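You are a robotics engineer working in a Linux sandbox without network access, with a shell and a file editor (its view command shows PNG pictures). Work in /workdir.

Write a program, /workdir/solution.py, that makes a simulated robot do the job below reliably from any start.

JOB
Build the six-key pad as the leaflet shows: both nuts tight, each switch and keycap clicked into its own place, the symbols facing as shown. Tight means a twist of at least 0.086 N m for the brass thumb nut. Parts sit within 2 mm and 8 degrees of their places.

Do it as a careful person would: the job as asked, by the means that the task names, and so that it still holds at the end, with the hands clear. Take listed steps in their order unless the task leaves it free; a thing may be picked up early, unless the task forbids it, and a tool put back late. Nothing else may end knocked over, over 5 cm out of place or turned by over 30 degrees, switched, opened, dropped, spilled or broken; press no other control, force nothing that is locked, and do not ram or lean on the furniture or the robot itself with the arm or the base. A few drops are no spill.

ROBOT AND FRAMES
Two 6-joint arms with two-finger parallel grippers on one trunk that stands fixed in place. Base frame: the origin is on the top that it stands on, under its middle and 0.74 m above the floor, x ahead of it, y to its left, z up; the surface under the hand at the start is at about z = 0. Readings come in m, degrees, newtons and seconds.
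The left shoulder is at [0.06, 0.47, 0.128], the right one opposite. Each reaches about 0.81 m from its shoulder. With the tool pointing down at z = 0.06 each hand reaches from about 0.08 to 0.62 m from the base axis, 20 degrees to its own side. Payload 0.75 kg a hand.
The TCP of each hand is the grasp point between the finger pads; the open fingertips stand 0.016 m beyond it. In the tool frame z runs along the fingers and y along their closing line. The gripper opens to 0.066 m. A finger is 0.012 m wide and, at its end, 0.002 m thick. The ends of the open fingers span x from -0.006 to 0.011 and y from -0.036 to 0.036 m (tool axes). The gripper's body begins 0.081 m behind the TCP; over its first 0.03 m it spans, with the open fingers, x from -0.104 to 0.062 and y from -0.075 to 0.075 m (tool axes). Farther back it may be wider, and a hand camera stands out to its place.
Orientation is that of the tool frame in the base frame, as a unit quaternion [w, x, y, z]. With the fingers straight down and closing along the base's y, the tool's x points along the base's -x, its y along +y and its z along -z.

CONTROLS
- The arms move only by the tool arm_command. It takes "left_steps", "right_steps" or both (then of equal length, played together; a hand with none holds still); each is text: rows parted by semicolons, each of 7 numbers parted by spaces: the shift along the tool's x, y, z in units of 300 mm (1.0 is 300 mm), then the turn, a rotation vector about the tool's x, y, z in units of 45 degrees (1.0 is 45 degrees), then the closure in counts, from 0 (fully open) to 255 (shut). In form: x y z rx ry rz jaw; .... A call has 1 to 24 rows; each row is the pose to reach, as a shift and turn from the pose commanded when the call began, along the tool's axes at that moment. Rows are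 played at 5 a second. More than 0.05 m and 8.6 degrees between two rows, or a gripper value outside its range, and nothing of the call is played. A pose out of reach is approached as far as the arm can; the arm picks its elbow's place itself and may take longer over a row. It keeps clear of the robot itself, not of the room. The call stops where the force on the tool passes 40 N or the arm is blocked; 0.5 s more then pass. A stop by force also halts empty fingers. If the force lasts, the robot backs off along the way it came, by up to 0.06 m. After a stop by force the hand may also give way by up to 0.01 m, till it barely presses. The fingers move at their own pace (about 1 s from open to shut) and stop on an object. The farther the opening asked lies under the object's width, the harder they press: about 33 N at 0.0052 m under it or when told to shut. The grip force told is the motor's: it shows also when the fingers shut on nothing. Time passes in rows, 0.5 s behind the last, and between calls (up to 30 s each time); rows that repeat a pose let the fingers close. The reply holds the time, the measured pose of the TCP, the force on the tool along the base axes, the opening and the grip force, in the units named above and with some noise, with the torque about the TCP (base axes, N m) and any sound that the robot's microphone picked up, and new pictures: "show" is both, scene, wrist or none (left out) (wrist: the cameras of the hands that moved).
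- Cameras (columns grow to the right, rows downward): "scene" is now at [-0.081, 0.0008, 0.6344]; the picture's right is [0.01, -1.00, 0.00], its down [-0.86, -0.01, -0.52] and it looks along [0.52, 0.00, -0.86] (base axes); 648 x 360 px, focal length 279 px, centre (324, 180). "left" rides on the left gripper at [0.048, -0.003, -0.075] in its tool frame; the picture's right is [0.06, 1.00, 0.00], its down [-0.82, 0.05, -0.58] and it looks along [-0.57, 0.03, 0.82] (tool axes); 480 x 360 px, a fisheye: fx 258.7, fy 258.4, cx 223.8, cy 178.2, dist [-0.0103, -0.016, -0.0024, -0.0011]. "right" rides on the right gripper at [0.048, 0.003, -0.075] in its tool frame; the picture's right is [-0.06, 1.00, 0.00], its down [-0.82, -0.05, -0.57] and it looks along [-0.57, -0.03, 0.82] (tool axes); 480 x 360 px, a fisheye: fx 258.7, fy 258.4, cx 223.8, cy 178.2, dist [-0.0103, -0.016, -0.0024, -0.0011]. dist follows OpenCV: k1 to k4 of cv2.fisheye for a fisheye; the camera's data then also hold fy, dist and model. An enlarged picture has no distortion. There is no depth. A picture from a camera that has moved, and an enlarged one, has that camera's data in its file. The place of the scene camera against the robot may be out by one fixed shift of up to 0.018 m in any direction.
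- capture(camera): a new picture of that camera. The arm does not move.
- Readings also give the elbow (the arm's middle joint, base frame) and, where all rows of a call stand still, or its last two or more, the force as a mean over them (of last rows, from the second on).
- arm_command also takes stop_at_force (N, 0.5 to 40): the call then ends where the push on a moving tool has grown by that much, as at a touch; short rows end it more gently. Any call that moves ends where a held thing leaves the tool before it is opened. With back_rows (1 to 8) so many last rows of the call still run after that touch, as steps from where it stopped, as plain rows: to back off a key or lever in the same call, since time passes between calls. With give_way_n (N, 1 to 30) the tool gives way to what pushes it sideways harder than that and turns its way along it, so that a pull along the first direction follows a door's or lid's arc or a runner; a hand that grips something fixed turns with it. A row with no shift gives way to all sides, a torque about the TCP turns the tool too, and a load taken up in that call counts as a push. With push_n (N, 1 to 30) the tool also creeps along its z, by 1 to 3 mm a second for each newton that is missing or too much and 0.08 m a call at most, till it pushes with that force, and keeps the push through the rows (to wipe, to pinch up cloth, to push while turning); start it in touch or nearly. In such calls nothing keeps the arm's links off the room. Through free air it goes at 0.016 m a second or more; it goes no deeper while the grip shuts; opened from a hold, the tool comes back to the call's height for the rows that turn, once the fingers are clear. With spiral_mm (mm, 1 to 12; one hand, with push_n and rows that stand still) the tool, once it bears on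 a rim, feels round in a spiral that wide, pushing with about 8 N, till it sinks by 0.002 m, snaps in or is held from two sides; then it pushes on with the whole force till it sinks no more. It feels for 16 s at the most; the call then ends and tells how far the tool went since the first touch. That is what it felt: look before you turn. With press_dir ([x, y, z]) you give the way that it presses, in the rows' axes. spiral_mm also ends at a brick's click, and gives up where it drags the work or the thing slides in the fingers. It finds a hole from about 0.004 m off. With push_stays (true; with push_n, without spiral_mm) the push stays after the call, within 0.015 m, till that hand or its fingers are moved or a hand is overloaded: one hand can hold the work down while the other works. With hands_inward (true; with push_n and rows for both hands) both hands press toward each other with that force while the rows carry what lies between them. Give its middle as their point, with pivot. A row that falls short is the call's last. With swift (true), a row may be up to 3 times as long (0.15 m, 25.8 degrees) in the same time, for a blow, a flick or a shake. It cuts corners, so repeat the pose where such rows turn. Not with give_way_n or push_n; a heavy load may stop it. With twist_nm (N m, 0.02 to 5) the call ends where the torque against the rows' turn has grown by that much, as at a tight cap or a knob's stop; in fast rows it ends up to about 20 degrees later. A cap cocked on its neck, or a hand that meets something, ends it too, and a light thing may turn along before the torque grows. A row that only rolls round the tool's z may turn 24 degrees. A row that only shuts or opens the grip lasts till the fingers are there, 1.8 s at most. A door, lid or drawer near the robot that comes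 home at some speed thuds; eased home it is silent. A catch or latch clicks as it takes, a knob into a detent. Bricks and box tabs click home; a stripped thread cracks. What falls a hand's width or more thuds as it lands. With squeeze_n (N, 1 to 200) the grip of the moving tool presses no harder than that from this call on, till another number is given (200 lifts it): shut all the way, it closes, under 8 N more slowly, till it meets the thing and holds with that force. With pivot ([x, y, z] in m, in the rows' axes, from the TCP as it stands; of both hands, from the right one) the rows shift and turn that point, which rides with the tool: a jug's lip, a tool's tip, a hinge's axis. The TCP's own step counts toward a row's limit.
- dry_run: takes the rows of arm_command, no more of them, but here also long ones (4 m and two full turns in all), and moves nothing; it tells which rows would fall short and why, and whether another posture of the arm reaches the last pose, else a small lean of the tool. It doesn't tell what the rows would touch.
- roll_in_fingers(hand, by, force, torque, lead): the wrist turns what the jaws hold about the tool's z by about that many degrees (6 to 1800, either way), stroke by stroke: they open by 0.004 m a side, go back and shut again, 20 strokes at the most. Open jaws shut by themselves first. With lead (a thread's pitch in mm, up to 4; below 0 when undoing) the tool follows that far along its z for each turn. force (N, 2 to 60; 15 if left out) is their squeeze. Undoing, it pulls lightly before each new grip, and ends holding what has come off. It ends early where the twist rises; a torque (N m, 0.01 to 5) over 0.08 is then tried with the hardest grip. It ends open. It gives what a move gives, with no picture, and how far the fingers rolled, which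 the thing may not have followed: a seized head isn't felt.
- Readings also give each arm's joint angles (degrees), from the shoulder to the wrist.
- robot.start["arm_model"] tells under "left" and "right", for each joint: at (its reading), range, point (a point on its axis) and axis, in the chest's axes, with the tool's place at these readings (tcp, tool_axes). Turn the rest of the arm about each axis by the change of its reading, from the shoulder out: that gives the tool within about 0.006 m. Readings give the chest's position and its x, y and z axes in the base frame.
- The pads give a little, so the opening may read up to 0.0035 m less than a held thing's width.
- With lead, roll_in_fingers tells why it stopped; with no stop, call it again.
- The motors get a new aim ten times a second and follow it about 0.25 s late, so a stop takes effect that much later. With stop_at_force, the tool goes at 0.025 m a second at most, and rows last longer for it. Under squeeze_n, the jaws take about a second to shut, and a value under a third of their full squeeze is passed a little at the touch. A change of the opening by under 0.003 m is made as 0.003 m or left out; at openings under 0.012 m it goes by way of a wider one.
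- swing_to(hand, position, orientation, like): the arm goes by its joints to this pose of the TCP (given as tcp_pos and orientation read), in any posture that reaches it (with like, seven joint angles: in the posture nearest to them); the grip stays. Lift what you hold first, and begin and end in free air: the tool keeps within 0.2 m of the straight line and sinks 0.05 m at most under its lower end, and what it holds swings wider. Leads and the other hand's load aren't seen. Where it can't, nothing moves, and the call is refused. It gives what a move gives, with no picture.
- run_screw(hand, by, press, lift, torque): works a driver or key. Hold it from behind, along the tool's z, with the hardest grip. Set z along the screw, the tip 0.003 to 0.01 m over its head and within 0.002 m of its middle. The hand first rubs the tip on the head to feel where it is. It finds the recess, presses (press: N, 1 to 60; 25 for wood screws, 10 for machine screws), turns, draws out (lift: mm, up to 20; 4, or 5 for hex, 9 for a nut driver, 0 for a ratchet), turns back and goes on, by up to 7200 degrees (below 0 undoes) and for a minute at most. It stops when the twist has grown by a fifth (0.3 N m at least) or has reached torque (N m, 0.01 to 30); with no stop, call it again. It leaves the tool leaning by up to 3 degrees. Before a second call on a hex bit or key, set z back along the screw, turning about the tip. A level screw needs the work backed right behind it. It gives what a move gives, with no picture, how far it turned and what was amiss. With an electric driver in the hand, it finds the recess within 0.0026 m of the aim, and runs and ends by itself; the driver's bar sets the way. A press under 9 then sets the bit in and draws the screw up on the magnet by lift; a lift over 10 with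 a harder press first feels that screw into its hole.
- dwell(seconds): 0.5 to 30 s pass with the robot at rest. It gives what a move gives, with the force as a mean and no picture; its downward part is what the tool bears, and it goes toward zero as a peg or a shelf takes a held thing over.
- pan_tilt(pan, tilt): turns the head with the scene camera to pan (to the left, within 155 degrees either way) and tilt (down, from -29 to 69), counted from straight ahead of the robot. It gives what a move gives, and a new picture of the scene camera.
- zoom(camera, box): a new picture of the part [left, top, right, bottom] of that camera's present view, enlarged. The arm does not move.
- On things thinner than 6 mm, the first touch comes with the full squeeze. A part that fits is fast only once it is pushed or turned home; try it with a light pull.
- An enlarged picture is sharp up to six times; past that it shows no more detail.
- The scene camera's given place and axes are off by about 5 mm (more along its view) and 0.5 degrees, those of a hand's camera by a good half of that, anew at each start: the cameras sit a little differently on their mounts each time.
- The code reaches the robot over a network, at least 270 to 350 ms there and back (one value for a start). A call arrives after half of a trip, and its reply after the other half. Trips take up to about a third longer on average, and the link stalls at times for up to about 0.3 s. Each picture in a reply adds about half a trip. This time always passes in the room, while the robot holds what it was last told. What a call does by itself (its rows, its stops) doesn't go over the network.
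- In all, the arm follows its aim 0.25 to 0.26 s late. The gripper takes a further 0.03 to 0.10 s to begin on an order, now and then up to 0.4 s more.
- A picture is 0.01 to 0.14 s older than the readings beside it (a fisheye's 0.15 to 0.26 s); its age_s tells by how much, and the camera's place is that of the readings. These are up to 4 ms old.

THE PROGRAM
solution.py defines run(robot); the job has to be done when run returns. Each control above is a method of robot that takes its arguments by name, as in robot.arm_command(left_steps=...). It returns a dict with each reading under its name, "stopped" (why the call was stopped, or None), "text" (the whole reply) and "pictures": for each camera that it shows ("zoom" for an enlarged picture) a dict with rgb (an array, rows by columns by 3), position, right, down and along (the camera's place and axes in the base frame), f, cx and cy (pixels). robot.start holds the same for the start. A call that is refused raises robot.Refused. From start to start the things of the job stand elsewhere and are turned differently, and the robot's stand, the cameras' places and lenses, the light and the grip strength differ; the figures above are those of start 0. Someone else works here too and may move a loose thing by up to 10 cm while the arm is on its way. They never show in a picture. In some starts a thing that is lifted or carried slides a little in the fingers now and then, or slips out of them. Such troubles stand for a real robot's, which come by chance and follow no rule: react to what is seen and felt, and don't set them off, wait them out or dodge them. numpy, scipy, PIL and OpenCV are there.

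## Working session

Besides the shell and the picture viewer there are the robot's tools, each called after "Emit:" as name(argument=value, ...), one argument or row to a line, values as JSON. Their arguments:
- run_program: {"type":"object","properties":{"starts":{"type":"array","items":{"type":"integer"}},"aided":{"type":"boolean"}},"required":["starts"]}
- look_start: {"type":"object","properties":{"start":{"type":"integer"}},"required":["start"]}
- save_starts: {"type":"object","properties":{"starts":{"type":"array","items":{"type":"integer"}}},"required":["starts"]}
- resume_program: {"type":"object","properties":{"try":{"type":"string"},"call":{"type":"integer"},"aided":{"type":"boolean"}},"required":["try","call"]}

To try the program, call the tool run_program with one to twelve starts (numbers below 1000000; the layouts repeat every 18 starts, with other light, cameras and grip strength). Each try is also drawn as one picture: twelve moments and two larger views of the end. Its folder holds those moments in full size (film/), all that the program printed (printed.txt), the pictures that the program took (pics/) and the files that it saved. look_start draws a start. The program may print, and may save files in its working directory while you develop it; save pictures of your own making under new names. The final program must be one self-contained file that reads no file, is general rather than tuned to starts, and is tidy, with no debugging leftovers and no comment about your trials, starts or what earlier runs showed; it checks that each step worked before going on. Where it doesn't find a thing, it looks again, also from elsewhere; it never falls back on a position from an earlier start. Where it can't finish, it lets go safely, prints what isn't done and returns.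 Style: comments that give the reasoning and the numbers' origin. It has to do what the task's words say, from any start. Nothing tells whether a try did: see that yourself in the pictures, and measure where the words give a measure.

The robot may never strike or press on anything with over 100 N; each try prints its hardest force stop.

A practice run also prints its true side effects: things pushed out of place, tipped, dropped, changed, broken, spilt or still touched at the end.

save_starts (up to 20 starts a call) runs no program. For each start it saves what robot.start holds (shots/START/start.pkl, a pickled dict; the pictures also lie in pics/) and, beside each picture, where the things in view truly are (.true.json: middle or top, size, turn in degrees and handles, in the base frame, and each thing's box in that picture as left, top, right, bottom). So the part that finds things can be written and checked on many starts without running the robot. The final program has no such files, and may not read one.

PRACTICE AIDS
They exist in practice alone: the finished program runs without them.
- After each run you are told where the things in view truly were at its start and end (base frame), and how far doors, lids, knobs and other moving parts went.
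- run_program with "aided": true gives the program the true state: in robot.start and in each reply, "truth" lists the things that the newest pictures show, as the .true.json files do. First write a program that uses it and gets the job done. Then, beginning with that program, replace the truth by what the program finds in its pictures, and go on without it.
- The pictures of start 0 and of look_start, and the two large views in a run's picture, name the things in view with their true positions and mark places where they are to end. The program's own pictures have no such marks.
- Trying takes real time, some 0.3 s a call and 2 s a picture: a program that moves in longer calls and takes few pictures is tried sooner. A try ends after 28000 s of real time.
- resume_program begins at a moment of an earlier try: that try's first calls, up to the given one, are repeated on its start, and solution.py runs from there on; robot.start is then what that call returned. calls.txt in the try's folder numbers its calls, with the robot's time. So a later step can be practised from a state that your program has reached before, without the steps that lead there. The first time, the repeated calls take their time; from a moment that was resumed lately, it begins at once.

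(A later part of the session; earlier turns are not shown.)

Emit:
run_program(
  starts=[121,126,128,130,133,152,118,129,131,135,120,124],
  aided=true,
)

```text
start 121: the program ran to its end; ended at 2793 s after 1718 calls; force stops 2, the hardest at 48 N; side effects: none; picture: runs/042_start121/film.png
truly, at the start (base frame, m): keypad base middle [0.183, 0.006, 0.016], turned -120.0 degrees; keypad circuit board middle [0.335, 0.252, 0.016], turned -91.0 degrees; switch plate middle [0.308, -0.205, 0.017], turned -90.0 degrees; brass thumb nut middle [0.392, 0.152, 0.006], turned -130.0 degrees; brass thumb nut middle [0.048, 0.184, 0.006], turned -178.0 degrees; red key switch middle [0.379, 0.019, 0.008], turned -49.0 degrees; yellow key switch middle [0.303, 0.392, 0.008], turned 6.0 degrees; blue key switch middle [0.231, -0.126, 0.008], turned 50.0 degrees; brown key switch middle [0.361, 0.096, 0.008], turned 150.0 degrees; green key switch middle [0.264, 0.15, 0.008], turned -101.0 degrees; purple key switch middle [0.024, 0.221, 0.008], turned 154.0 degrees; white keycap middle [0.416, -0.191, 0.006], turned 74.0 degrees; teal keycap middle [0.196, -0.294, 0.006], turned 46.0 degrees; grey keycap middle [0.068, 0.094, 0.006], turned -164.0 degrees; orange keycap middle [0.141, -0.162, 0.006], turned -54.0 degrees; black keycap middle [0.324, -0.035, 0.006], turned 67.0 degrees
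truly, at the end (base frame, m): keypad base middle [0.109, 0.097, 0.016], turned -153.0 degrees; keypad circuit board middle [0.113, 0.09, 0.021], turned -153.0 degrees; switch plate middle [0.109, 0.098, 0.023], turned -153.0 degrees; brass thumb nut middle [0.175, 0.131, 0.032], turned -16.0 degrees; brass thumb nut middle [0.042, 0.063, 0.032], turned -69.0 degrees; brown key switch middle [0.1, 0.093, 0.027], turned -153.0 degrees; green key switch middle [0.083, 0.085, 0.027], turned 27.0 degrees; purple key switch middle [0.066, 0.076, 0.027], turned 27.0 degrees; white keycap middle [0.151, 0.119, 0.037], turned -153.0 degrees; teal keycap middle [0.134, 0.111, 0.037], turned -153.0 degrees; grey keycap middle [0.117, 0.102, 0.037], turned -153.0 degrees; orange keycap middle [0.1, 0.093, 0.037], turned -63.0 degrees; black keycap middle [0.074, 0.077, 0.039], turned -153.0 degrees; pink keycap middle [0.065, -0.183, 0.006], turned 87.0 degrees; leaflet middle [0.521, 0.13, 0.133], turned -90.0 degrees
198s The circuit board: stopped in row 15 (left hand): the held thing left the tool; the commanded pose is now the measured one.
258s The switch plate: stopped in row 14 (right hand): the held thing left the tool; the commanded pose is now the measured one.
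1342s The yellow switch: INJECTED drop.
1478s The blue switch: INJECTED drop.
2360s The black keycap: INJECTED drop.
2431s The black keycap: it is not where it was last seen.
2499s The black keycap: the jaws shut to 0.0 mm.
2566s The black keycap: stopped in row 7 (left hand): the force on the tool passed its limit at 48 N (the readings are from after the stop); the commanded p
2645s The black keycap: the fingers do not get round it.
2700s The black keycap: neither hand can get at it.
2763s The black keycap: neither hand can get at it.
2784s Giving up: the black keycap cannot be fitted.
2784s Not fitted: black keycap, pink keycap.
sim 2784 s, real 3825 s, cpu 386 s, calls 1717

start 126: the program ran to its end; ended at 2524 s after 1607 calls; force stops 0; side effects: none; picture: runs/042_start126/film.png
truly, at the start (base frame, m): keypad base middle [0.255, 0.117, 0.016], turned -2.0 degrees; keypad circuit board middle [0.367, 0.305, 0.016], turned -90.0 degrees; switch plate middle [0.341, -0.168, 0.017], turned -98.0 degrees; brass thumb nut middle [0.205, -0.152, 0.006], turned -167.0 degrees; brass thumb nut middle [0.115, 0.179, 0.006], turned -179.0 degrees; red key switch middle [0.386, 0.179, 0.008], turned -36.0 degrees; yellow key switch middle [0.187, 0.365, 0.008], turned -5.0 degrees; blue key switch middle [0.472, 0.347, 0.008], turned -100.0 degrees; brown key switch middle [0.275, -0.035, 0.008], turned 92.0 degrees; green key switch middle [0.24, 0.401, 0.008], turned -135.0 degrees; purple key switch middle [-0.005, 0.238, 0.008], turned 104.0 degrees; white keycap middle [0.186, -0.079, 0.006], turned 136.0 degrees; teal keycap middle [0.405, 0.011, 0.006], turned -164.0 degrees; grey keycap middle [0.414, -0.266, 0.006], turned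 2.0 degrees; orange keycap middle [0.419, 0.049, 0.006], turned -13.0 degrees; black keycap middle [0.402, -0.055, 0.006], turned -96.0 degrees
truly, at the end (base frame, m): keypad base middle [0.254, 0.119, 0.016], turned -1.0 degrees; keypad circuit board middle [0.254, 0.128, 0.021], turned -1.0 degrees; switch plate middle [0.254, 0.119, 0.023], turned -1.0 degrees; brass thumb nut middle [0.329, 0.117, 0.032], turned 53.0 degrees; brass thumb nut middle [0.179, 0.121, 0.032], turned -5.0 degrees; green key switch middle [0.282, 0.118, 0.027], turned 179.0 degrees; purple key switch middle [0.301, 0.118, 0.027], turned 179.0 degrees; white keycap middle [0.206, 0.121, 0.037], turned -1.0 degrees; teal keycap middle [0.225, 0.12, 0.037], turned -1.0 degrees; grey keycap middle [0.244, 0.119, 0.037], turned -2.0 degrees; orange keycap middle [0.263, 0.119, 0.037], turned -2.0 degrees; black keycap middle [0.282, 0.118, 0.037], turned -1.0 degrees; pink keycap middle [0.301, 0.118, 0.037], turned 179.0 degrees
1254s The blue switch: INJECTED drop.
1990s The white keycap: it is not home.
2524s The pad is built.
sim 2524 s, real 3217 s, cpu 220 s, calls 1606

start 128: the program ran to its end; ended at 2131 s after 1284 calls; force stops 0; side effects: none; picture: runs/042_start128/film.png
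truly, at the start (base frame, m): keypad base middle [0.247, 0.011, 0.016], turned 89.0 degrees; keypad circuit board middle [0.37, 0.26, 0.015], turned -87.0 degrees; switch plate middle [0.286, -0.201, 0.003], turned -70.0 degrees; brass thumb nut middle [0.111, -0.059, 0.006], turned 51.0 degrees; brass thumb nut middle [0.437, 0.181, 0.006], turned -150.0 degrees; red key switch middle [0.289, 0.147, 0.008], turned 81.0 degrees; yellow key switch middle [0.386, 0.111, 0.008], turned -95.0 degrees; blue key switch middle [0.153, -0.028, 0.008], turned 13.0 degrees; brown key switch middle [0.413, 0.044, 0.008], turned -81.0 degrees; green key switch middle [0.438, 0.272, 0.008], turned -149.0 degrees; purple key switch middle [0.18, 0.146, 0.008], turned 174.0 degrees; white keycap middle [0.069, -0.099, 0.006], turned -162.0 degrees; teal keycap middle [0.342, 0.0, 0.006], turned -73.0 degrees; grey keycap middle [0.136, -0.313, 0.006], turned -126.0 degrees; orange keycap middle [0.159, 0.107, 0.006], turned 69.0 degrees; black keycap middle [0.412, -0.286, 0.006], turned 6.0 degrees
truly, at the end (base frame, m): keypad base middle [0.246, 0.012, 0.016], turned 89.0 degrees; keypad circuit board middle [0.237, 0.013, 0.021], turned 89.0 degrees; switch plate middle [0.246, 0.012, 0.023], turned 89.0 degrees; brass thumb nut middle [0.248, 0.087, 0.032], turned -159.0 degrees; brass thumb nut middle [0.245, -0.063, 0.032], turned -27.0 degrees; yellow key switch middle [0.245, -0.016, 0.027], turned -1.0 degrees; blue key switch middle [0.245, 0.003, 0.027], turned -91.0 degrees; brown key switch middle [0.246, 0.022, 0.027], turned -91.0 degrees; green key switch middle [0.246, 0.041, 0.027], turned 89.0 degrees; purple key switch middle [0.247, 0.06, 0.027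], turned 89.0 degrees; white keycap middle [0.245, -0.035, 0.037], turned 88.0 degrees; teal keycap middle [0.245, -0.016, 0.037], turned 89.0 degrees; grey keycap middle [0.245, 0.003, 0.037], turned 89.0 degrees; orange keycap middle [0.246, 0.022, 0.037], turned 89.0 degrees; black keycap middle [0.246, 0.041, 0.037], turned 89.0 degrees; pink keycap middle [0.247, 0.06, 0.037], turned -91.0 degrees
2131s The pad is built.
sim 2131 s, real 2789 s, cpu 197 s, calls 1283

start 130: the program ran to its end; ended at 2964 s after 1800 calls; force stops 0; side effects: none; picture: runs/042_start130/film.png
truly, at the start (base frame, m): keypad base middle [0.145, -0.07, 0.016], turned -84.0 degrees; keypad circuit board middle [0.367, 0.205, 0.016], turned -90.0 degrees; switch plate middle [0.295, -0.283, 0.003], turned -91.0 degrees; brass thumb nut middle [0.273, -0.014, 0.006], turned -109.0 degrees; brass thumb nut middle [0.325, 0.061, 0.006], turned -45.0 degrees; red key switch middle [0.067, 0.182, 0.008], turned -17.0 degrees; yellow key switch middle [0.136, 0.131, 0.008], turned -140.0 degrees; blue key switch middle [0.13, 0.083, 0.008], turned 107.0 degrees; brown key switch middle [0.125, 0.293, 0.008], turned 137.0 degrees; green key switch middle [0.439, 0.126, 0.008], turned -42.0 degrees; purple key switch middle [0.205, 0.295, 0.008], turned 146.0 degrees; white keycap middle [0.319, -0.415, 0.006], turned 166.0 degrees; teal keycap middle [0.229, -0.202, 0.006], turned 166.0 degrees; grey keycap middle [0.039, -0.273, 0.006], turned 150.0 degrees; orange keycap middle [0.242, -0.329, 0.006], turned -53.0 degrees; black keycap middle [0.414, -0.141, 0.006], turned 118.0 degrees
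truly, at the end (base frame, m): keypad base middle [0.144, -0.071, 0.016], turned -84.0 degrees; keypad circuit board middle [0.154, -0.07, 0.021], turned -84.0 degrees; switch plate middle [0.145, -0.071, 0.023], turned -84.0 degrees; brass thumb nut middle [0.136, 0.003, 0.032], turned 55.0 degrees; brass thumb nut middle [0.152, -0.146, 0.032], turned 111.0 degrees; red key switch middle [0.14, -0.023, 0.027], turned 96.0 degrees; yellow key switch middle [0.142, -0.042, 0.027], turned 96.0 degrees; blue key switch middle [0.144, -0.061, 0.027], turned -84.0 degrees; brown key switch middle [0.146, -0.08, 0.027], turned 6.0 degrees; green key switch middle [0.148, -0.099, 0.027], turned 6.0 degrees; purple key switch middle [0.15, -0.118, 0.027], turned -174.0 degrees; white keycap middle [0.147, -0.099, 0.037], turned -84.0 degrees; teal keycap middle [0.229, -0.202, 0.006], turned 166.0 degrees; grey keycap middle [0.039, -0.273, 0.006], turned 150.0 degrees; orange keycap middle [0.242, -0.329, 0.006], turned -53.0 degrees; black keycap middle [0.414, -0.141, 0.006], turned 118.0 degrees
1429s The blue switch: stopped in row 2 (left hand): the held thing left the tool; the commanded pose is now the measured one.
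1482s The blue switch: it does not show between the fingers.
1770s The brown switch: INJECTED drop.
2196s The purple switch: INJECTED drop.
2560s The white keycap: it is not home.
2627s The white keycap: the jaws shut to 0.0 mm.
2686s The white keycap: it shows differently from each side.
2748s The white keycap: neither hand can get at it.
2804s The white keycap: it is not where it was last seen.
2861s The white keycap: a straight move leaves the arm's reach.
2939s The white keycap: the jaws shut to 0.0 mm.
2954s Giving up: the white keycap cannot be fitted.
2954s Not fitted: white keycap, teal keycap, grey keycap, orange keycap, black keycap, pink keycap.
sim 2954 s, real 3808 s, cpu 373 s, calls 1799

start 133: the program ran to its end; ended at 34 s after 35 calls; force stops 0; side effects: none; picture: runs/042_start133/film.png
truly, at the start (base frame, m): keypad base middle [0.203, -0.013, 0.016], turned 47.0 degrees; keypad circuit board middle [0.349, 0.221, 0.016], turned -85.0 degrees; switch plate middle [0.305, -0.286, 0.003], turned -73.0 degrees; brass thumb nut middle [0.367, -0.064, 0.006], turned -33.0 degrees; brass thumb nut middle [0.046, 0.131, 0.006], turned -114.0 degrees; red key switch middle [0.337, 0.019, 0.008], turned -83.0 degrees; yellow key switch middle [0.435, 0.215, 0.008], turned -20.0 degrees; blue key switch middle [0.372, 0.058, 0.008], turned -143.0 degrees; brown key switch middle [0.39, -0.011, 0.008], turned -86.0 degrees; green key switch middle [0.441, 0.1, 0.008], turned 99.0 degrees; purple key switch middle [0.186, 0.113, 0.008], turned -32.0 degrees; white keycap middle [0.413, -0.112, 0.006], turned -14.0 degrees; teal keycap middle [0.217, -0.138, 0.006], turned 93.0 degrees; grey keycap middle [0.101, -0.334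, 0.006], turned -95.0 degrees; orange keycap middle [0.311, -0.434, 0.006], turned -66.0 degrees; black keycap middle [0.261, -0.156, 0.006], turned 17.0 degrees
truly, at the end (base frame, m): keypad base middle [0.203, -0.013, 0.016], turned 47.0 degrees; keypad circuit board middle [0.349, 0.221, 0.016], turned -85.0 degrees; switch plate middle [0.305, -0.286, 0.003], turned -73.0 degrees; brass thumb nut middle [0.367, -0.064, 0.006], turned -33.0 degrees; brass thumb nut middle [0.046, 0.131, 0.006], turned -114.0 degrees; red key switch middle [0.337, 0.019, 0.008], turned -83.0 degrees; yellow key switch middle [0.435, 0.215, 0.008], turned -20.0 degrees; blue key switch middle [0.372, 0.058, 0.008], turned -143.0 degrees; brown key switch middle [0.39, -0.011, 0.008], turned -86.0 degrees; green key switch middle [0.441, 0.1, 0.008], turned 99.0 degrees; purple key switch middle [0.186, 0.113, 0.008], turned -32.0 degrees; white keycap middle [0.413, -0.112, 0.006], turned -14.0 degrees; teal keycap middle [0.217, -0.138, 0.006], turned 93.0 degrees; grey keycap middle [0.101, -0.334, 0.006], turned -95.0 degrees; orange keycap middle [0.311, -0.434, 0.006], turned -66.0 degrees; black keycap middle [0.261, -0.156, 0.006], turned 17.0 degrees
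11s Looking again: the scene camera shows no base.
18s Looking again: the scene camera shows no base.
27s Looking again: the scene camera shows no base.
27s Giving up: the cameras do not show the work.
27s Not fitted: circuit board, switch plate, left thumb nut, right thumb nut, red switch, yellow switch, blue switch, brown switch, green switch, purple s
sim 27 s, real 46 s, cpu 8 s, calls 34

start 152: the program ran to its end; ended at 492 s after 269 calls; force stops 0; side effects: none; picture: runs/042_start152/film.png
truly, at the start (base frame, m): keypad base middle [0.19, 0.08, 0.016], turned 20.0 degrees; keypad circuit board middle [0.358, 0.193, 0.016], turned -92.0 degrees; switch plate middle [0.316, -0.209, 0.003], turned -90.0 degrees; brass thumb nut middle [0.15, 0.294, 0.006], turned -166.0 degrees; brass thumb nut middle [0.147, -0.245, 0.006], turned -153.0 degrees; red key switch middle [0.31, -0.055, 0.008], turned 111.0 degrees; yellow key switch middle [0.16, 0.232, 0.008], turned 141.0 degrees; blue key switch middle [0.459, 0.29, 0.008], turned 165.0 degrees; brown key switch middle [0.271, -0.058, 0.008], turned 21.0 degrees; green key switch middle [0.438, 0.193, 0.008], turned 109.0 degrees; purple key switch middle [0.159, -0.018, 0.008], turned -170.0 degrees; white keycap middle [0.164, -0.121, 0.006], turned -19.0 degrees; teal keycap middle [0.258, -0.204, 0.006], turned -64.0 degrees; grey keycap middle [0.136, -0.058, 0.006], turned 83.0 degrees; orange keycap middle [0.423, -0.023, 0.006], turned 54.0 degrees; black keycap middle [0.265, -0.128, 0.006], turned -125.0 degrees
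truly, at the end (base frame, m): keypad base middle [0.19, 0.08, 0.016], turned 20.0 degrees; keypad circuit board middle [0.186, 0.089, 0.021], turned 20.0 degrees; switch plate middle [0.316, -0.209, 0.003], turned -90.0 degrees; brass thumb nut middle [0.15, 0.294, 0.006], turned -166.0 degrees; brass thumb nut middle [0.147, -0.245, 0.006], turned -153.0 degrees; red key switch middle [0.31, -0.055, 0.008], turned 111.0 degrees; yellow key switch middle [0.16, 0.232, 0.008], turned 141.0 degrees; blue key switch middle [0.459, 0.29, 0.008], turned 165.0 degrees; brown key switch middle [0.271, -0.058, 0.008], turned 21.0 degrees; green key switch middle [0.438, 0.193, 0.008], turned 109.0 degrees; purple key switch middle [0.159, -0.018, 0.008], turned -170.0 degrees; white keycap middle [0.164, -0.121, 0.006], turned -19.0 degrees; teal keycap middle [0.258, -0.204, 0.006], turned -64.0 degrees; grey keycap middle [0.136, -0.058, 0.006], turned 83.0 degrees; orange keycap middle [0.423, -0.023, 0.006], turned 54.0 degrees; black keycap middle [0.265, -0.128, 0.006], turned -125.0 degrees
246s The switch plate: neither hand can get at it.
287s The switch plate: neither hand can get at it.
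320s The switch plate: neither hand can get at it.
357s The switch plate: neither hand can get at it.
388s The switch plate: neither hand can get at it.
425s The switch plate: neither hand can get at it.
468s The switch plate: neither hand can get at it.
482s Giving up: the switch plate cannot be fitted.
482s Not fitted: switch plate, left thumb nut, right thumb nut, red switch, yellow switch, blue switch, brown switch, green switch, purple switch, white ke
sim 482 s, real 566 s, cpu 115 s, calls 268

start 118: the program ran to its end; ended at 3027 s after 1935 calls; force stops 0; side effects: none; picture: runs/042_start118/film.png
truly, at the start (base frame, m): keypad base middle [0.308, 0.095, 0.016], turned -90.0 degrees; keypad circuit board middle [0.367, 0.305, 0.016], turned -90.0 degrees; switch plate middle [0.402, -0.097, 0.003], turned -85.0 degrees; brass thumb nut middle [0.384, 0.106, 0.006], turned 49.0 degrees; brass thumb nut middle [0.419, 0.19, 0.006], turned -56.0 degrees; red key switch middle [0.119, 0.34, 0.008], turned 75.0 degrees; yellow key switch middle [0.305, 0.261, 0.008], turned -94.0 degrees; blue key switch middle [0.224, 0.023, 0.008], turned -158.0 degrees; brown key switch middle [0.101, 0.073, 0.008], turned 113.0 degrees; green key switch middle [0.039, 0.155, 0.008], turned -86.0 degrees; purple key switch middle [0.179, 0.414, 0.008], turned 82.0 degrees; white keycap middle [0.322, -0.048, 0.006], turned 170.0 degrees; teal keycap middle [0.269, -0.132, 0.006], turned 174.0 degrees; grey keycap middle [0.361, -0.284, 0.006], turned -32.0 degrees; orange keycap middle [0.042, -0.145, 0.006], turned 21.0 degrees; black keycap middle [0.178, -0.117, 0.006], turned -114.0 degrees
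truly, at the end (base frame, m): keypad base middle [0.309, 0.094, 0.016], turned -90.0 degrees; keypad circuit board middle [0.318, 0.094, 0.021], turned -90.0 degrees; switch plate middle [0.309, 0.095, 0.023], turned -90.0 degrees; brass thumb nut middle [0.309, 0.169, 0.032], turned -139.0 degrees; brass thumb nut middle [0.309, 0.019, 0.032], turned 75.0 degrees; green key switch middle [0.309, 0.066, 0.027], turned 90.0 degrees; purple key switch middle [0.309, 0.047, 0.027], turned -90.0 degrees; white keycap middle [0.309, 0.142, 0.037], turned -90.0 degrees; teal keycap middle [0.309, 0.123, 0.037], turned -90.0 degrees; grey keycap middle [0.309, 0.104, 0.037], turned -90.0 degrees; orange keycap middle [0.309, 0.085, 0.037], turned 0.0 degrees; black keycap middle [0.309, 0.066, 0.038], turned -87.0 degrees; pink keycap middle [0.469, 0.065, 0.006], turned 71.0 degrees
959s The red switch: INJECTED drop.
1468s The brown switch: INJECTED drop.
2571s The black keycap: a straight move leaves the arm's reach.
2634s The black keycap: it is not where it was last seen.
2700s The black keycap: it is not where it was last seen.
2778s The black keycap: it shows differently from each side.
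2862s The black keycap: the jaws shut to 0.0 mm.
2933s The black keycap: it shows differently from each side.
3006s The black keycap: it shows differently from each side.
3016s Giving up: the black keycap cannot be fitted.
3016s Not fitted: black keycap, pink keycap.
sim 3016 s, real 3714 s, cpu 383 s, calls 1934

start 129: the program ran to its end; ended at 2411 s after 1464 calls; force stops 0; side effects: none; picture: runs/042_start129/film.png
truly, at the start (base frame, m): keypad base middle [0.258, -0.043, 0.016], turned -87.0 degrees; keypad circuit board middle [0.428, 0.202, 0.004], turned -74.0 degrees; switch plate middle [0.366, -0.273, 0.017], turned -99.0 degrees; brass thumb nut middle [0.368, 0.032, 0.006], turned -26.0 degrees; brass thumb nut middle [0.147, -0.058, 0.006], turned -70.0 degrees; red key switch middle [0.101, 0.086, 0.008], turned -51.0 degrees; yellow key switch middle [0.291, 0.297, 0.008], turned 61.0 degrees; blue key switch middle [0.165, -0.149, 0.008], turned -128.0 degrees; brown key switch middle [0.177, 0.332, 0.008], turned -108.0 degrees; green key switch middle [0.09, 0.138, 0.008], turned 26.0 degrees; purple key switch middle [0.429, -0.052, 0.008], turned 106.0 degrees; white keycap middle [0.404, -0.099, 0.006], turned 12.0 degrees; teal keycap middle [0.129, -0.353, 0.006], turned -56.0 degrees; grey keycap middle [0.298, -0.342, 0.006], turned 158.0 degrees; orange keycap middle [0.301, -0.207, 0.006], turned -108.0 degrees; black keycap middle [0.175, -0.009, 0.006], turned 133.0 degrees
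truly, at the end (base frame, m): keypad base middle [0.256, -0.043, 0.016], turned -88.0 degrees; keypad circuit board middle [0.264, -0.043, 0.021], turned -88.0 degrees; switch plate middle [0.256, -0.043, 0.023], turned -88.0 degrees; brass thumb nut middle [0.253, 0.032, 0.032], turned 112.0 degrees; brass thumb nut middle [0.258, -0.118, 0.032], turned 57.0 degrees; red key switch middle [0.254, 0.004, 0.027], turned 92.0 degrees; yellow key switch middle [0.255, -0.015, 0.027], turned 92.0 degrees; blue key switch middle [0.255, -0.034, 0.027], turned -88.0 degrees; brown key switch middle [0.256, -0.053, 0.027], turned 92.0 degrees; green key switch middle [0.257, -0.072, 0.027], turned 92.0 degrees; purple key switch middle [0.257, -0.091, 0.027], turned 92.0 degrees; white keycap middle [0.254, 0.004, 0.037], turned -88.0 degrees; teal keycap middle [0.255, -0.015, 0.037], turned -87.0 degrees; grey keycap middle [0.255, -0.034, 0.037], turned -88.0 degrees; orange keycap middle [0.256, -0.053, 0.037], turned -88.0 degrees; black keycap middle [0.224, -0.09, 0.021], turned -98.0 degrees
173s The circuit board: stopped in row 4 (left hand): the held thing left the tool; the commanded pose is now the measured one.
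2175s The black keycap: INJECTED drop.
2214s The black keycap: neither hand can get at it.
2260s The black keycap: it is not where it was last seen.
2290s The black keycap: neither hand can get at it.
2323s The black keycap: it is not where it was last seen.
2357s The black keycap: neither hand can get at it.
2388s The black keycap: neither hand can get at it.
2401s Giving up: the black keycap cannot be fitted.
2401s Not fitted: black keycap, pink keycap.
sim 2401 s, real 3122 s, cpu 277 s, calls 1463

start 131: the program ran to its end; ended at 2561 s after 1588 calls; force stops 0; side effects: none; picture: runs/042_start131/film.png
truly, at the start (base frame, m): keypad base middle [0.193, -0.103, 0.016], turned 78.0 degrees; keypad circuit board middle [0.305, 0.072, 0.014], turned -88.0 degrees; switch plate middle [0.27, -0.358, 0.01], turned -95.0 degrees; brass thumb nut middle [0.365, -0.364, 0.006], turned -49.0 degrees; brass thumb nut middle [0.393, -0.114, 0.006], turned 65.0 degrees; red key switch middle [0.044, -0.064, 0.008], turned -175.0 degrees; yellow key switch middle [0.125, 0.254, 0.008], turned 11.0 degrees; blue key switch middle [0.247, 0.26, 0.008], turned -157.0 degrees; brown key switch middle [0.09, 0.08, 0.008], turned -118.0 degrees; green key switch middle [0.398, 0.127, 0.008], turned -128.0 degrees; purple key switch middle [0.401, 0.029, 0.008], turned -90.0 degrees; white keycap middle [0.034, -0.144, 0.006], turned -179.0 degrees; teal keycap middle [0.089, 0.013, 0.006], turned -73.0 degrees; grey keycap middle [0.254, -0.231, 0.006], turned -100.0 degrees; orange keycap middle [0.077, -0.156, 0.006], turned -31.0 degrees; black keycap middle [0.354, -0.085, 0.006], turned -163.0 degrees
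truly, at the end (base frame, m): keypad base middle [0.192, -0.104, 0.016], turned 78.0 degrees; keypad circuit board middle [0.183, -0.103, 0.021], turned 78.0 degrees; switch plate middle [0.192, -0.105, 0.023], turned 78.0 degrees; brass thumb nut middle [0.177, -0.178, 0.032], turned 150.0 degrees; brass thumb nut middle [0.207, -0.031, 0.032], turned -103.0 degrees; red key switch middle [0.182, -0.151, 0.027], turned -102.0 degrees; yellow key switch middle [0.186, -0.133, 0.027], turned 78.0 degrees; blue key switch middle [0.19, -0.114, 0.027], turned 78.0 degrees; brown key switch middle [0.194, -0.095, 0.027], turned 78.0 degrees; green key switch middle [0.198, -0.077, 0.027], turned 78.0 degrees; purple key switch middle [0.202, -0.058, 0.027], turned -102.0 degrees; white keycap middle [0.182, -0.151, 0.037], turned 78.0 degrees; teal keycap middle [0.186, -0.133, 0.037], turned 78.0 degrees; grey keycap middle [0.19, -0.114, 0.037], turned 78.0 degrees; orange keycap middle [0.194, -0.095, 0.037], turned -12.0 degrees; black keycap middle [0.198, -0.077, 0.037], turned -102.0 degrees
241s The switch plate: a straight move leaves the arm's reach.
1024s The red switch: it is not where it was last seen.
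2240s The orange keycap: INJECTED drop.
2560s The pad is built.
sim 2560 s, real 3298 s, cpu 290 s, calls 1587

start 135: the program ran to its end; ended at 2452 s after 1808 calls; force stops 0; side effects: none; picture: runs/042_start135/film.png
truly, at the start (base frame, m): keypad base middle [0.273, 0.075, 0.016], turned -90.0 degrees; keypad circuit board middle [0.332, 0.358, 0.016], turned -84.0 degrees; switch plate middle [0.378, -0.169, 0.017], turned -90.0 degrees; brass thumb nut middle [0.173, 0.361, 0.006], turned -132.0 degrees; brass thumb nut middle [0.234, -0.163, 0.006], turned 49.0 degrees; red key switch middle [0.133, 0.119, 0.008], turned 160.0 degrees; yellow key switch middle [0.175, 0.151, 0.008], turned 61.0 degrees; blue key switch middle [0.423, 0.143, 0.008], turned 112.0 degrees; brown key switch middle [0.141, 0.198, 0.008], turned 156.0 degrees; green key switch middle [0.346, 0.171, 0.008], turned 172.0 degrees; purple key switch middle [0.097, 0.202, 0.008], turned 115.0 degrees; white keycap middle [0.193, -0.125, 0.006], turned 93.0 degrees; teal keycap middle [0.376, 0.032, 0.006], turned 149.0 degrees; grey keycap middle [0.163, -0.251, 0.006], turned 140.0 degrees; orange keycap middle [0.439, 0.043, 0.006], turned -175.0 degrees; black keycap middle [0.189, -0.074, 0.006], turned 109.0 degrees
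truly, at the end (base frame, m): keypad base middle [0.273, 0.076, 0.016], turned -91.0 degrees; keypad circuit board middle [0.281, 0.075, 0.021], turned -91.0 degrees; switch plate middle [0.272, 0.075, 0.023], turned -91.0 degrees; brass thumb nut middle [0.272, 0.001, 0.032], turned 21.0 degrees; brass thumb nut middle [0.273, 0.151, 0.032], turned -109.0 degrees; red key switch middle [0.273, 0.123, 0.027], turned 89.0 degrees; yellow key switch middle [0.273, 0.104, 0.027], turned 89.0 degrees; blue key switch middle [0.273, 0.085, 0.027], turned -91.0 degrees; brown key switch middle [0.272, 0.066, 0.027], turned 89.0 degrees; green key switch middle [0.272, 0.047, 0.027], turned 89.0 degrees; purple key switch middle [0.272, 0.027, 0.027], turned 89.0 degrees; white keycap middle [0.273, 0.123, 0.038], turned -89.0 degrees; teal keycap middle [0.376, 0.032, 0.006], turned 149.0 degrees; grey keycap middle [0.163, -0.251, 0.006], turned 140.0 degrees; orange keycap middle [0.439, 0.043, 0.006], turned -175.0 degrees; black keycap middle [0.189, -0.074, 0.006], turned 109.0 degrees
316s The switch plate: stopped in row 1 (right hand): the held thing left the tool; the commanded pose is now the measured one.
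1559s The green switch: the jaws shut to 0.0 mm.
1879s The white keycap: INJECTED drop.
1964s The white keycap: the jaws shut to 0.0 mm.
2056s The white keycap: the jaws shut to 0.0 mm.
2155s The white keycap: the jaws shut to 0.0 mm.
2236s The white keycap: it shows differently from each side.
2328s The white keycap: a straight move leaves the arm's reach.
2426s The white keycap: the jaws shut to 0.0 mm.
2440s Giving up: the white keycap cannot be fitted.
2440s Not fitted: white keycap, teal keycap, grey keycap, orange keycap, black keycap, pink keycap.
sim 2440 s, real 2940 s, cpu 271 s, calls 1807

start 120: the program ran to its end; ended at 2569 s after 1704 calls; force stops 0; side effects: none; picture: runs/042_start120/film.png
truly, at the start (base frame, m): keypad base middle [0.177, 0.006, 0.016], turned -175.0 degrees; keypad circuit board middle [0.366, 0.277, 0.016], turned -76.0 degrees; switch plate middle [0.36, -0.222, 0.017], turned -89.0 degrees; brass thumb nut middle [0.307, -0.022, 0.006], turned 119.0 degrees; brass thumb nut middle [0.147, 0.151, 0.006], turned 54.0 degrees; red key switch middle [0.133, 0.364, 0.008], turned -118.0 degrees; yellow key switch middle [0.119, 0.311, 0.008], turned 156.0 degrees; blue key switch middle [0.389, 0.091, 0.008], turned 24.0 degrees; brown key switch middle [0.23, 0.136, 0.008], turned 80.0 degrees; green key switch middle [0.152, 0.114, 0.008], turned 96.0 degrees; purple key switch middle [0.348, 0.13, 0.008], turned -68.0 degrees; white keycap middle [0.368, -0.085, 0.006], turned 38.0 degrees; teal keycap middle [0.201, -0.217, 0.006], turned -85.0 degrees; grey keycap middle [0.427, -0.066, 0.006], turned 117.0 degrees; orange keycap middle [0.144, -0.212, 0.006], turned -60.0 degrees; black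 keycap middle [0.162, -0.15, 0.006], turned -17.0 degrees
truly, at the end (base frame, m): keypad base middle [0.178, 0.005, 0.016], turned -173.0 degrees; keypad circuit board middle [0.179, -0.004, 0.021], turned -173.0 degrees; switch plate middle [0.178, 0.005, 0.023], turned -173.0 degrees; brass thumb nut middle [0.103, -0.004, 0.032], turned 113.0 degrees; brass thumb nut middle [0.252, 0.013, 0.032], turned -161.0 degrees; red key switch middle [0.225, 0.011, 0.027], turned -173.0 degrees; blue key switch middle [0.187, 0.006, 0.027], turned -173.0 degrees; brown key switch middle [0.169, 0.004, 0.027], turned -83.0 degrees; green key switch middle [0.15, 0.002, 0.027], turned -173.0 degrees; purple key switch middle [0.131, -0.001, 0.027], turned -173.0 degrees; white keycap middle [0.225, 0.011, 0.037], turned -173.0 degrees; teal keycap middle [0.206, 0.008, 0.037], turned -173.0 degrees; grey keycap middle [0.187, 0.006, 0.037], turned -173.0 degrees; orange keycap middle [0.169, 0.004, 0.037], turned -83.0 degrees; black keycap middle [0.15, 0.002, 0.037], turned -174.0 degrees; pink keycap middle [0.131, -0.001, 0.037], turned 97.0 degrees
1528s The brown switch: INJECTED drop.
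2108s The teal keycap: INJECTED drop.
2569s The pad is built.
sim 2569 s, real 3288 s, cpu 234 s, calls 1703

start 124: the program ran to its end; ended at 2484 s after 1587 calls; force stops 0; side effects: none; picture: runs/042_start124/film.png
truly, at the start (base frame, m): keypad base middle [0.298, -0.034, 0.016], turned -93.0 degrees; keypad circuit board middle [0.368, 0.225, 0.016], turned -85.0 degrees; switch plate middle [0.308, -0.288, 0.003], turned -84.0 degrees; brass thumb nut middle [0.398, -0.104, 0.006], turned -26.0 degrees; brass thumb nut middle [0.167, 0.054, 0.006], turned 82.0 degrees; red key switch middle [0.104, -0.06, 0.008], turned -46.0 degrees; yellow key switch middle [0.38, 0.021, 0.008], turned -125.0 degrees; blue key switch middle [0.125, 0.257, 0.008], turned 45.0 degrees; brown key switch middle [0.417, 0.097, 0.008], turned -48.0 degrees; green key switch middle [0.452, 0.153, 0.008], turned -54.0 degrees; purple key switch middle [0.376, -0.063, 0.008], turned -149.0 degrees; white keycap middle [0.197, -0.267, 0.006], turned -106.0 degrees; teal keycap middle [0.223, -0.053, 0.006], turned -124.0 degrees; grey keycap middle [0.24, -0.211, 0.006], turned -27.0 degrees; orange keycap middle [0.428, -0.009, 0.006], turned -72.0 degrees; black keycap middle [0.435, -0.113, 0.006], turned 88.0 degrees
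truly, at the end (base frame, m): keypad base middle [0.295, -0.035, 0.016], turned -93.0 degrees; keypad circuit board middle [0.304, -0.036, 0.021], turned -93.0 degrees; switch plate middle [0.295, -0.035, 0.023], turned -93.0 degrees; brass thumb nut middle [0.299, 0.04, 0.032], turned 133.0 degrees; brass thumb nut middle [0.292, -0.11, 0.032], turned -171.0 degrees; red key switch middle [0.298, 0.012, 0.027], turned -93.0 degrees; yellow key switch middle [0.297, -0.007, 0.027], turned -93.0 degrees; blue key switch middle [0.296, -0.026, 0.027], turned -93.0 degrees; brown key switch middle [0.295, -0.045, 0.027], turned -93.0 degrees; green key switch middle [0.294, -0.064, 0.027], turned -93.0 degrees; purple key switch middle [0.293, -0.083, 0.027], turned -93.0 degrees; white keycap middle [0.298, 0.012, 0.037], turned -93.0 degrees; teal keycap middle [0.297, -0.007, 0.037], turned -93.0 degrees; grey keycap middle [0.296, -0.026, 0.037], turned -93.0 degrees; orange keycap middle [0.295, -0.045, 0.037], turned -4.0 degrees; black keycap middle [0.294, -0.064, 0.037], turned 87.0 degrees
1073s The red switch: INJECTED drop.
1247s The yellow switch: INJECTED drop.
1332s The blue switch: INJECTED drop.
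1472s The blue switch: INJECTED drop.
1618s The brown switch: it is not where it was last seen.
2483s The pad is built.
sim 2483 s, real 3202 s, cpu 239 s, calls 1586
```

```bash
cd /workdir; ls runs/042_start133 runs/042_start133/pics | head -30; python -c "
import cv2,glob,numpy as np
for f in sorted(glob.glob('runs/042_start133/pics/*.png'))[:6]:
    im=cv2.imread(f); print(f,im.shape,im.mean((0,1)).round(1),im.std().round(1),im.max())
"; cat dev/seg.sh dev/tr.sh
```

```text
runs/042_start133:
calls.txt
film
film.png
pics
printed.txt
solution.py
trace.txt
truth_end.pkl

runs/042_start133/pics:
000_left.json
000_left.png
000_right.json
000_right.png
000_scene.json
000_scene.png
001_scene.json
001_scene.png
007_scene.json
007_scene.png
008_zoom.json
008_zoom.png
009_zoom.json
009_zoom.png
010_zoom.json
010_zoom.png
011_zoom.json
011_zoom.png
012_zoom.json
runs/042_start133/pics/000_left.png (360, 480, 3) [17. 17. 17.] 2.6 21
runs/042_start133/pics/000_right.png (360, 480, 3) [13.  13.2 13.2] 2.4 21
runs/042_start133/pics/000_scene.png (360, 648, 3) [18.  19.4 18.4] 1.9 28
runs/042_start133/pics/001_scene.png (360, 648, 3) [18.  19.4 18.4] 1.9 27
runs/042_start133/pics/007_scene.png (360, 648, 3) [18.  19.4 18.4] 1.9 28
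runs/042_start133/pics/008_zoom.png (360, 648, 3) [18.  19.4 18.4] 1.8 27
#!/bin/bash
# seg.sh run start from to [exclude]
grep -v " cal ${5:+\\|$5}" /workdir/runs/$(printf %03d $((10#$1)))_start$2/trace.txt | sed 's/stops so far: [0-9]*, the hardest at [0-9]* N//; s/  */ /g' | cut -c1-${W:-190} | awk -v a=$3 -v b=$4 '{n=$0; sub(/^\[ */,"",n); split(n,x," "); if (x[1]+0>=a && x[1]+0<=b) print}'
#!/bin/bash
# tr.sh run start pattern before [after] [max]
f=/workdir/runs/$(printf %03d $((10#$1)))_start$2/trace.txt
grep -v " cal \|travel" $f | cut -c1-170 | grep -m${6:-1} -B$4 -A${5:-0} -- "$3" | sed 's/  */ /g'
```

View /workdir/runs/042_start133/film.png

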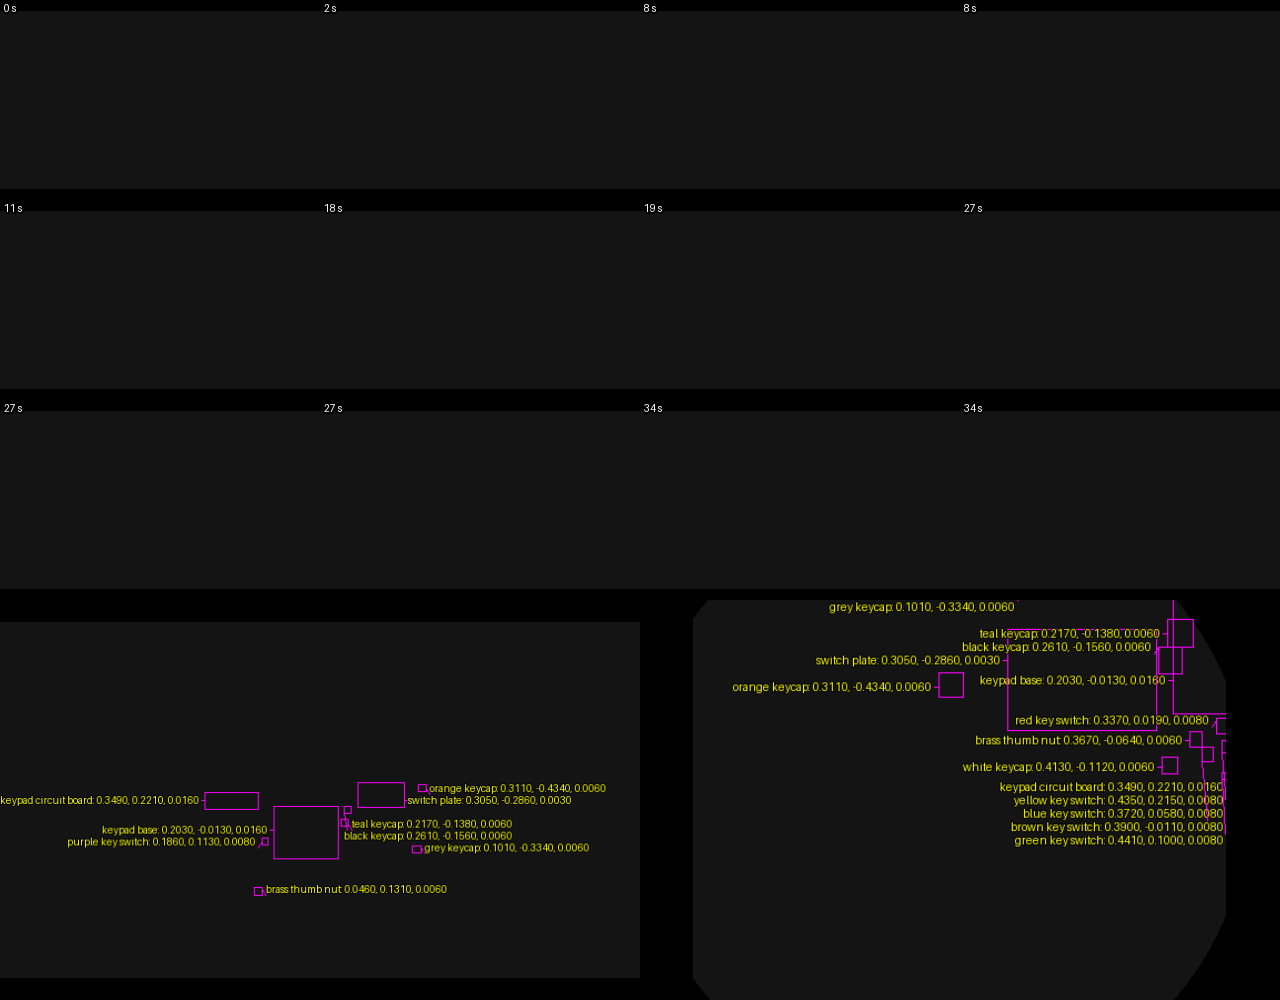

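```bash
cd /workdir; grep -n "=====\|PRINT\|DROP" runs/042_start130/trace.txt | tail -22 | cut -c1-150 | head -12; W=170 dev/tr.sh 42 130 "white keycap: it is not home" 75 0
```

```text
587:[1185 1998.2] ===== green switch cpu 182
606:[1227 2074.8] ===== green switch cpu 187
634:[1281 2163.4] ===== purple switch cpu 195
645:[1300 2196.5]     DROP purple switch tcp [0.2366, -0.0002, 0.0414]
646:[1300 2196.5] PRINT The purple switch: INJECTED drop.
650:[1314 2205.1] ===== purple switch cpu 205
680:[1367 2297.1] ===== white keycap cpu 219
790:[1550 2559.5] PRINT The white keycap: it is not home.
794:[1561 2572.2] ===== white keycap cpu 286
806:[1584 2627.0] PRINT The white keycap: the jaws shut to 0.0 mm.
810:[1599 2643.2] ===== white keycap cpu 301
823:[1617 2686.1] PRINT The white keycap: it shows differently from each side.
[1440 2406.6] settle [ 0.83 -0.07 0.4 -0.09 0.31 -0.03]
[1443 2409.2] held ov237 0.91/407 [-0.09 0.01 0.01 -0.02 0. -0.01] gap 16.0 [0.96, 0.21, 0.2, 0.3]
[1444 2409.2] LOW ov238 0.57/645
[1445 2409.2] whole [0. 0. 0. 0. 0. 0.]
[1446 2409.2] LOW ov239 0.56/657
[1446 2409.2] pad ov239 0.56/657 [-0.4 0.49 1.4 -0. 0.07 0.04]
[1446 2409.2] both [-0.06 -0.52 8.16 -0.01 0.22 -0.05] aside 0.53 h 8.18 F[-0.1, 0.1, 2.2] Tz-0.01 gap16.0
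[1456 2428.3] settle [ 0.16 0.24 -0.02 0. 0.01 0. ]
[1458 2431.6] press (3, 6, 6) F[0.5, 1.3, 13.8] Tz-0.03 gap16.0 [-0.02 0.44 1.2 ]
[1460 2433.0] held ov240 0.83/410 [ 0.1 -0.05 0.3 -0.04 0.03 0.01] gap 16.0 [0.96, 0.2, 0.22, 0.31]
[1461 2433.0] LOW ov241 0.58/592
[1462 2433.0] whole [0. 0. 0. 0. 0. 0.]
[1463 2433.0] LOW ov242 0.55/591
[1463 2433.0] pad ov242 0.55/591 [ 0.88 -0.44 0.47 -0. 0.03 0.01]
[1463 2433.0] both [-1.1 0.42 3.92 0.01 0.18 -0.01] aside 1.18 h 3.94 F[0.4, 2.0, 12.9] Tz0.00 gap16.0
[1467 2444.7] settle [ 0.82 0.11 1.41 -0.09 0.3 0.04]
[1470 2447.2] held ov243 0.89/405 [-0.08 0.04 -0.26 0. -0.1 -0. ] gap 16.0 [0.96, 0.2, 0.18, 0.3]
[1471 2447.2] LOW ov244 0.55/654
[1472 2447.2] whole [0. 0. 0. 0. 0. 0.]
[1473 2447.2] LOW ov245 0.54/660
[1473 2447.2] pad ov245 0.54/660 [-0.77 0.25 1.16 -0.01 0.06 0.02]
[1473 2447.2] both [ 0.21 -0.34 7.43 -0. 0.04 -0.1 ] aside 0.41 h 7.44 F[-1.1, 0.7, 1.3] Tz0.00 gap16.0
[1481 2463.8] settle [ 0.29 0.34 0.67 -0.02 0.21 0.12]
[1483 2466.9] press (3, 6, 6) F[0.0, 1.3, 12.6] Tz-0.02 gap16.0 [-0.12 0.41 1.35]
[1485 2468.3] held ov246 0.83/410 [ 0.05 -0.02 0.13 0.01 -0.04 0.01] gap 16.0 [0.96, 0.2, 0.22, 0.3]
[1486 2468.3] LOW ov247 0.56/592
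[1487 2468.3] whole [0. 0. 0. 0. 0. 0.]
[1488 2468.3] LOW ov248 0.55/593
[1488 2468.3] pad ov248 0.55/593 [ 0.73 -0.38 0.37 -0.01 0.03 -0.05]
[1488 2468.3] both [-1.07 0.3 3.77 0.03 0.09 -0.04] aside 1.12 h 3.78 F[0.4, 1.8, 13.8] Tz0.00 gap16.0
[1492 2480.2] settle [ 0.49 -0.12 0.81 -0.02 0.29 -0. ]
[1495 2482.9] held ov249 0.89/407 [-0.04 0.02 -0.13 -0.03 -0.06 -0.03] gap 16.0 [0.96, 0.2, 0.18, 0.3]
[1496 2482.9] LOW ov250 0.56/637
[1497 2482.9] whole [0. 0. 0. 0. 0. 0.]
[1498 2482.9] LOW ov251 0.56/638
[1498 2482.9] pad ov251 0.56/638 [-0.62 0.51 1.34 -0.01 0.07 -0.03]
[1498 2482.9] both [ 0.98 -0.48 7.68 -0.01 -0.05 -0.06] aside 1.10 h 7.69 F[0.2, 0.5, 3.1] Tz-0.02 gap16.0
[1504 2497.2] settle [-0.2 -0.3 -0.15 0.03 -0.09 0.13]
[1506 2500.6] press (3, 6, 6) F[0.3, 1.3, 1.9] Tz-0.03 gap16.0 [-0.19 -1.44 -2.23]
[1508 2501.9] held ov252 0.84/407 [-0.02 -0.01 -0.02 -0.08 0.07 0.02] gap 16.0 [0.96, 0.2, 0.19, 0.3]
[1509 2501.9] LOW ov253 0.58/572
[1510 2501.9] whole [0. 0. 0. 0. 0. 0.]
[1511 2501.9] LOW ov254 0.58/542
[1511 2501.9] pad ov254 0.58/542 [ 0.63 -0.35 0.58 -0.01 0.02 0. ]
[1511 2501.9] both [ 0.82 -0.12 -0.08 -0.18 -0.23 -0.06] aside 0.83 h -0.04 F[-0.5, 0.5, 2.0] Tz-0.02 gap16.0
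[1512 2510.3] press (8, 10, 10) F[-0.2, 1.3, 9.9] Tz0.00 gap16.0 [ 0.04 -0.01 -0.25]
[1513 2511.8] press (12, 14, 14) F[0.0, 2.5, 16.7] Tz-0.02 gap16.0 [ 0.04 -0.03 0.08]
[1514 2513.3] press (16, 18, 18) F[-0.2, -2.1, 13.7] Tz0.05 gap16.0 [ 0. -0.11 -0.01]
[1515 2514.8] press (20, 22, 22) F[-0.4, -0.7, 17.7] Tz0.04 gap16.0 [ 0. -0.11 0. ]
[1516 2516.2] press (24, 26, 26) F[-0.5, 1.2, 19.9] Tz0.01 gap16.0 [ 0.01 -0.09 -0.17]
[1517 2517.7] press (28, 30, 30) F[0.4, 1.7, 19.1] Tz-0.05 gap16.0 [ 0.06 -0.16 -0.38]
[1518 2519.2] press (32, 34, 34) F[0.3, 0.8, 20.5] Tz-0.03 gap16.3 [ 0.22 -0.42 -1.31]
[1519 2520.7] press (36, 38, 38) F[0.0, 0.6, 23.2] Tz-0.03 gap16.7 [ 0.23 -0.49 -0.84]
[1519 2520.7] click False F[0.0, 0.6, 23.2] Tz-0.03 gap16.7
[1524 2526.1] LOW ov255 0.63/665
[1525 2526.1] whole [0. 0. 0. 0. 0. 0.]
[1526 2526.1] LOW ov256 0.63/685
[1526 2526.1] pad ov256 0.63/685 [ 1.1 -0.43 -0.92 -0.01 -0.04 0.07]
[1527 2526.1] seated white keycap ov257 0.74/407 [ 0.86 -0.21 -0.64 -0.1 -0.4 0.12] aside 0.90 h -0.60 
[1535 2543.2] settle [-0.61 -0.81 -0.69 0.06 -0.12 0.12]
[1537 2546.1] press (8, 10, 10) F[0.0, 1.8, 9.9] Tz0.00 gap0.0 [ 0.04 -0.01 0. ]
[1538 2547.6] press (12, 14, 14) F[-0.6, -2.4, 11.6] Tz0.02 gap0.0 [ 0.03 -0.07 -0.02]
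[1539 2549.1] press (16, 18, 18) F[-0.8, -0.3, 16.4] Tz0.00 gap0.0 [-0.02 0.03 0.01]
[1540 2550.5] press (20, 22, 22) F[-0.9, -0.7, 16.3] Tz0.01 gap0.0 [0.12 0.02 0. ]
[1541 2552.0] press (24, 26, 26) F[-0.2, 2.3, 22.8] Tz0.01 gap0.0 [ 0.08 -0.06 -0.01]
[1542 2553.5] press (28, 30, 30) F[0.2, 0.1, 24.7] Tz0.02 gap0.0 [ 0.12 -0.07 0. ]
[1543 2555.0] press (32, 34, 34) F[0.4, 3.0, 27.3] Tz-0.03 gap0.0 [ 0.12 -0.07 0. ]
[1544 2556.4] press (36, 38, 38) F[0.4, 1.9, 33.1] Tz-0.03 gap0.0 [0.2 0.02 0.01]
[1544 2556.4] click False F[0.4, 1.9, 33.1] Tz-0.03 gap0.0
[1545 2558.1] TAMP False
[1547 2559.5] LOW ov258 0.55/648
[1548 2559.5] whole [0. 0. 0. 0. 0. 0.]
[1549 2559.5] LOW ov259 0.56/619
[1549 2559.5] pad ov259 0.56/619 [ 0.18 0.02 -0.77 -0.01 -0.03 -0.09]
[1550 2559.5] seated white keycap ov260 0.76/328 [ 0.88 -0.27 -1.13 -0.16 -0.09 -0.04] aside 0.93 h -1.11 
[1550 2559.5] PRINT The white keycap: it is not home.
```

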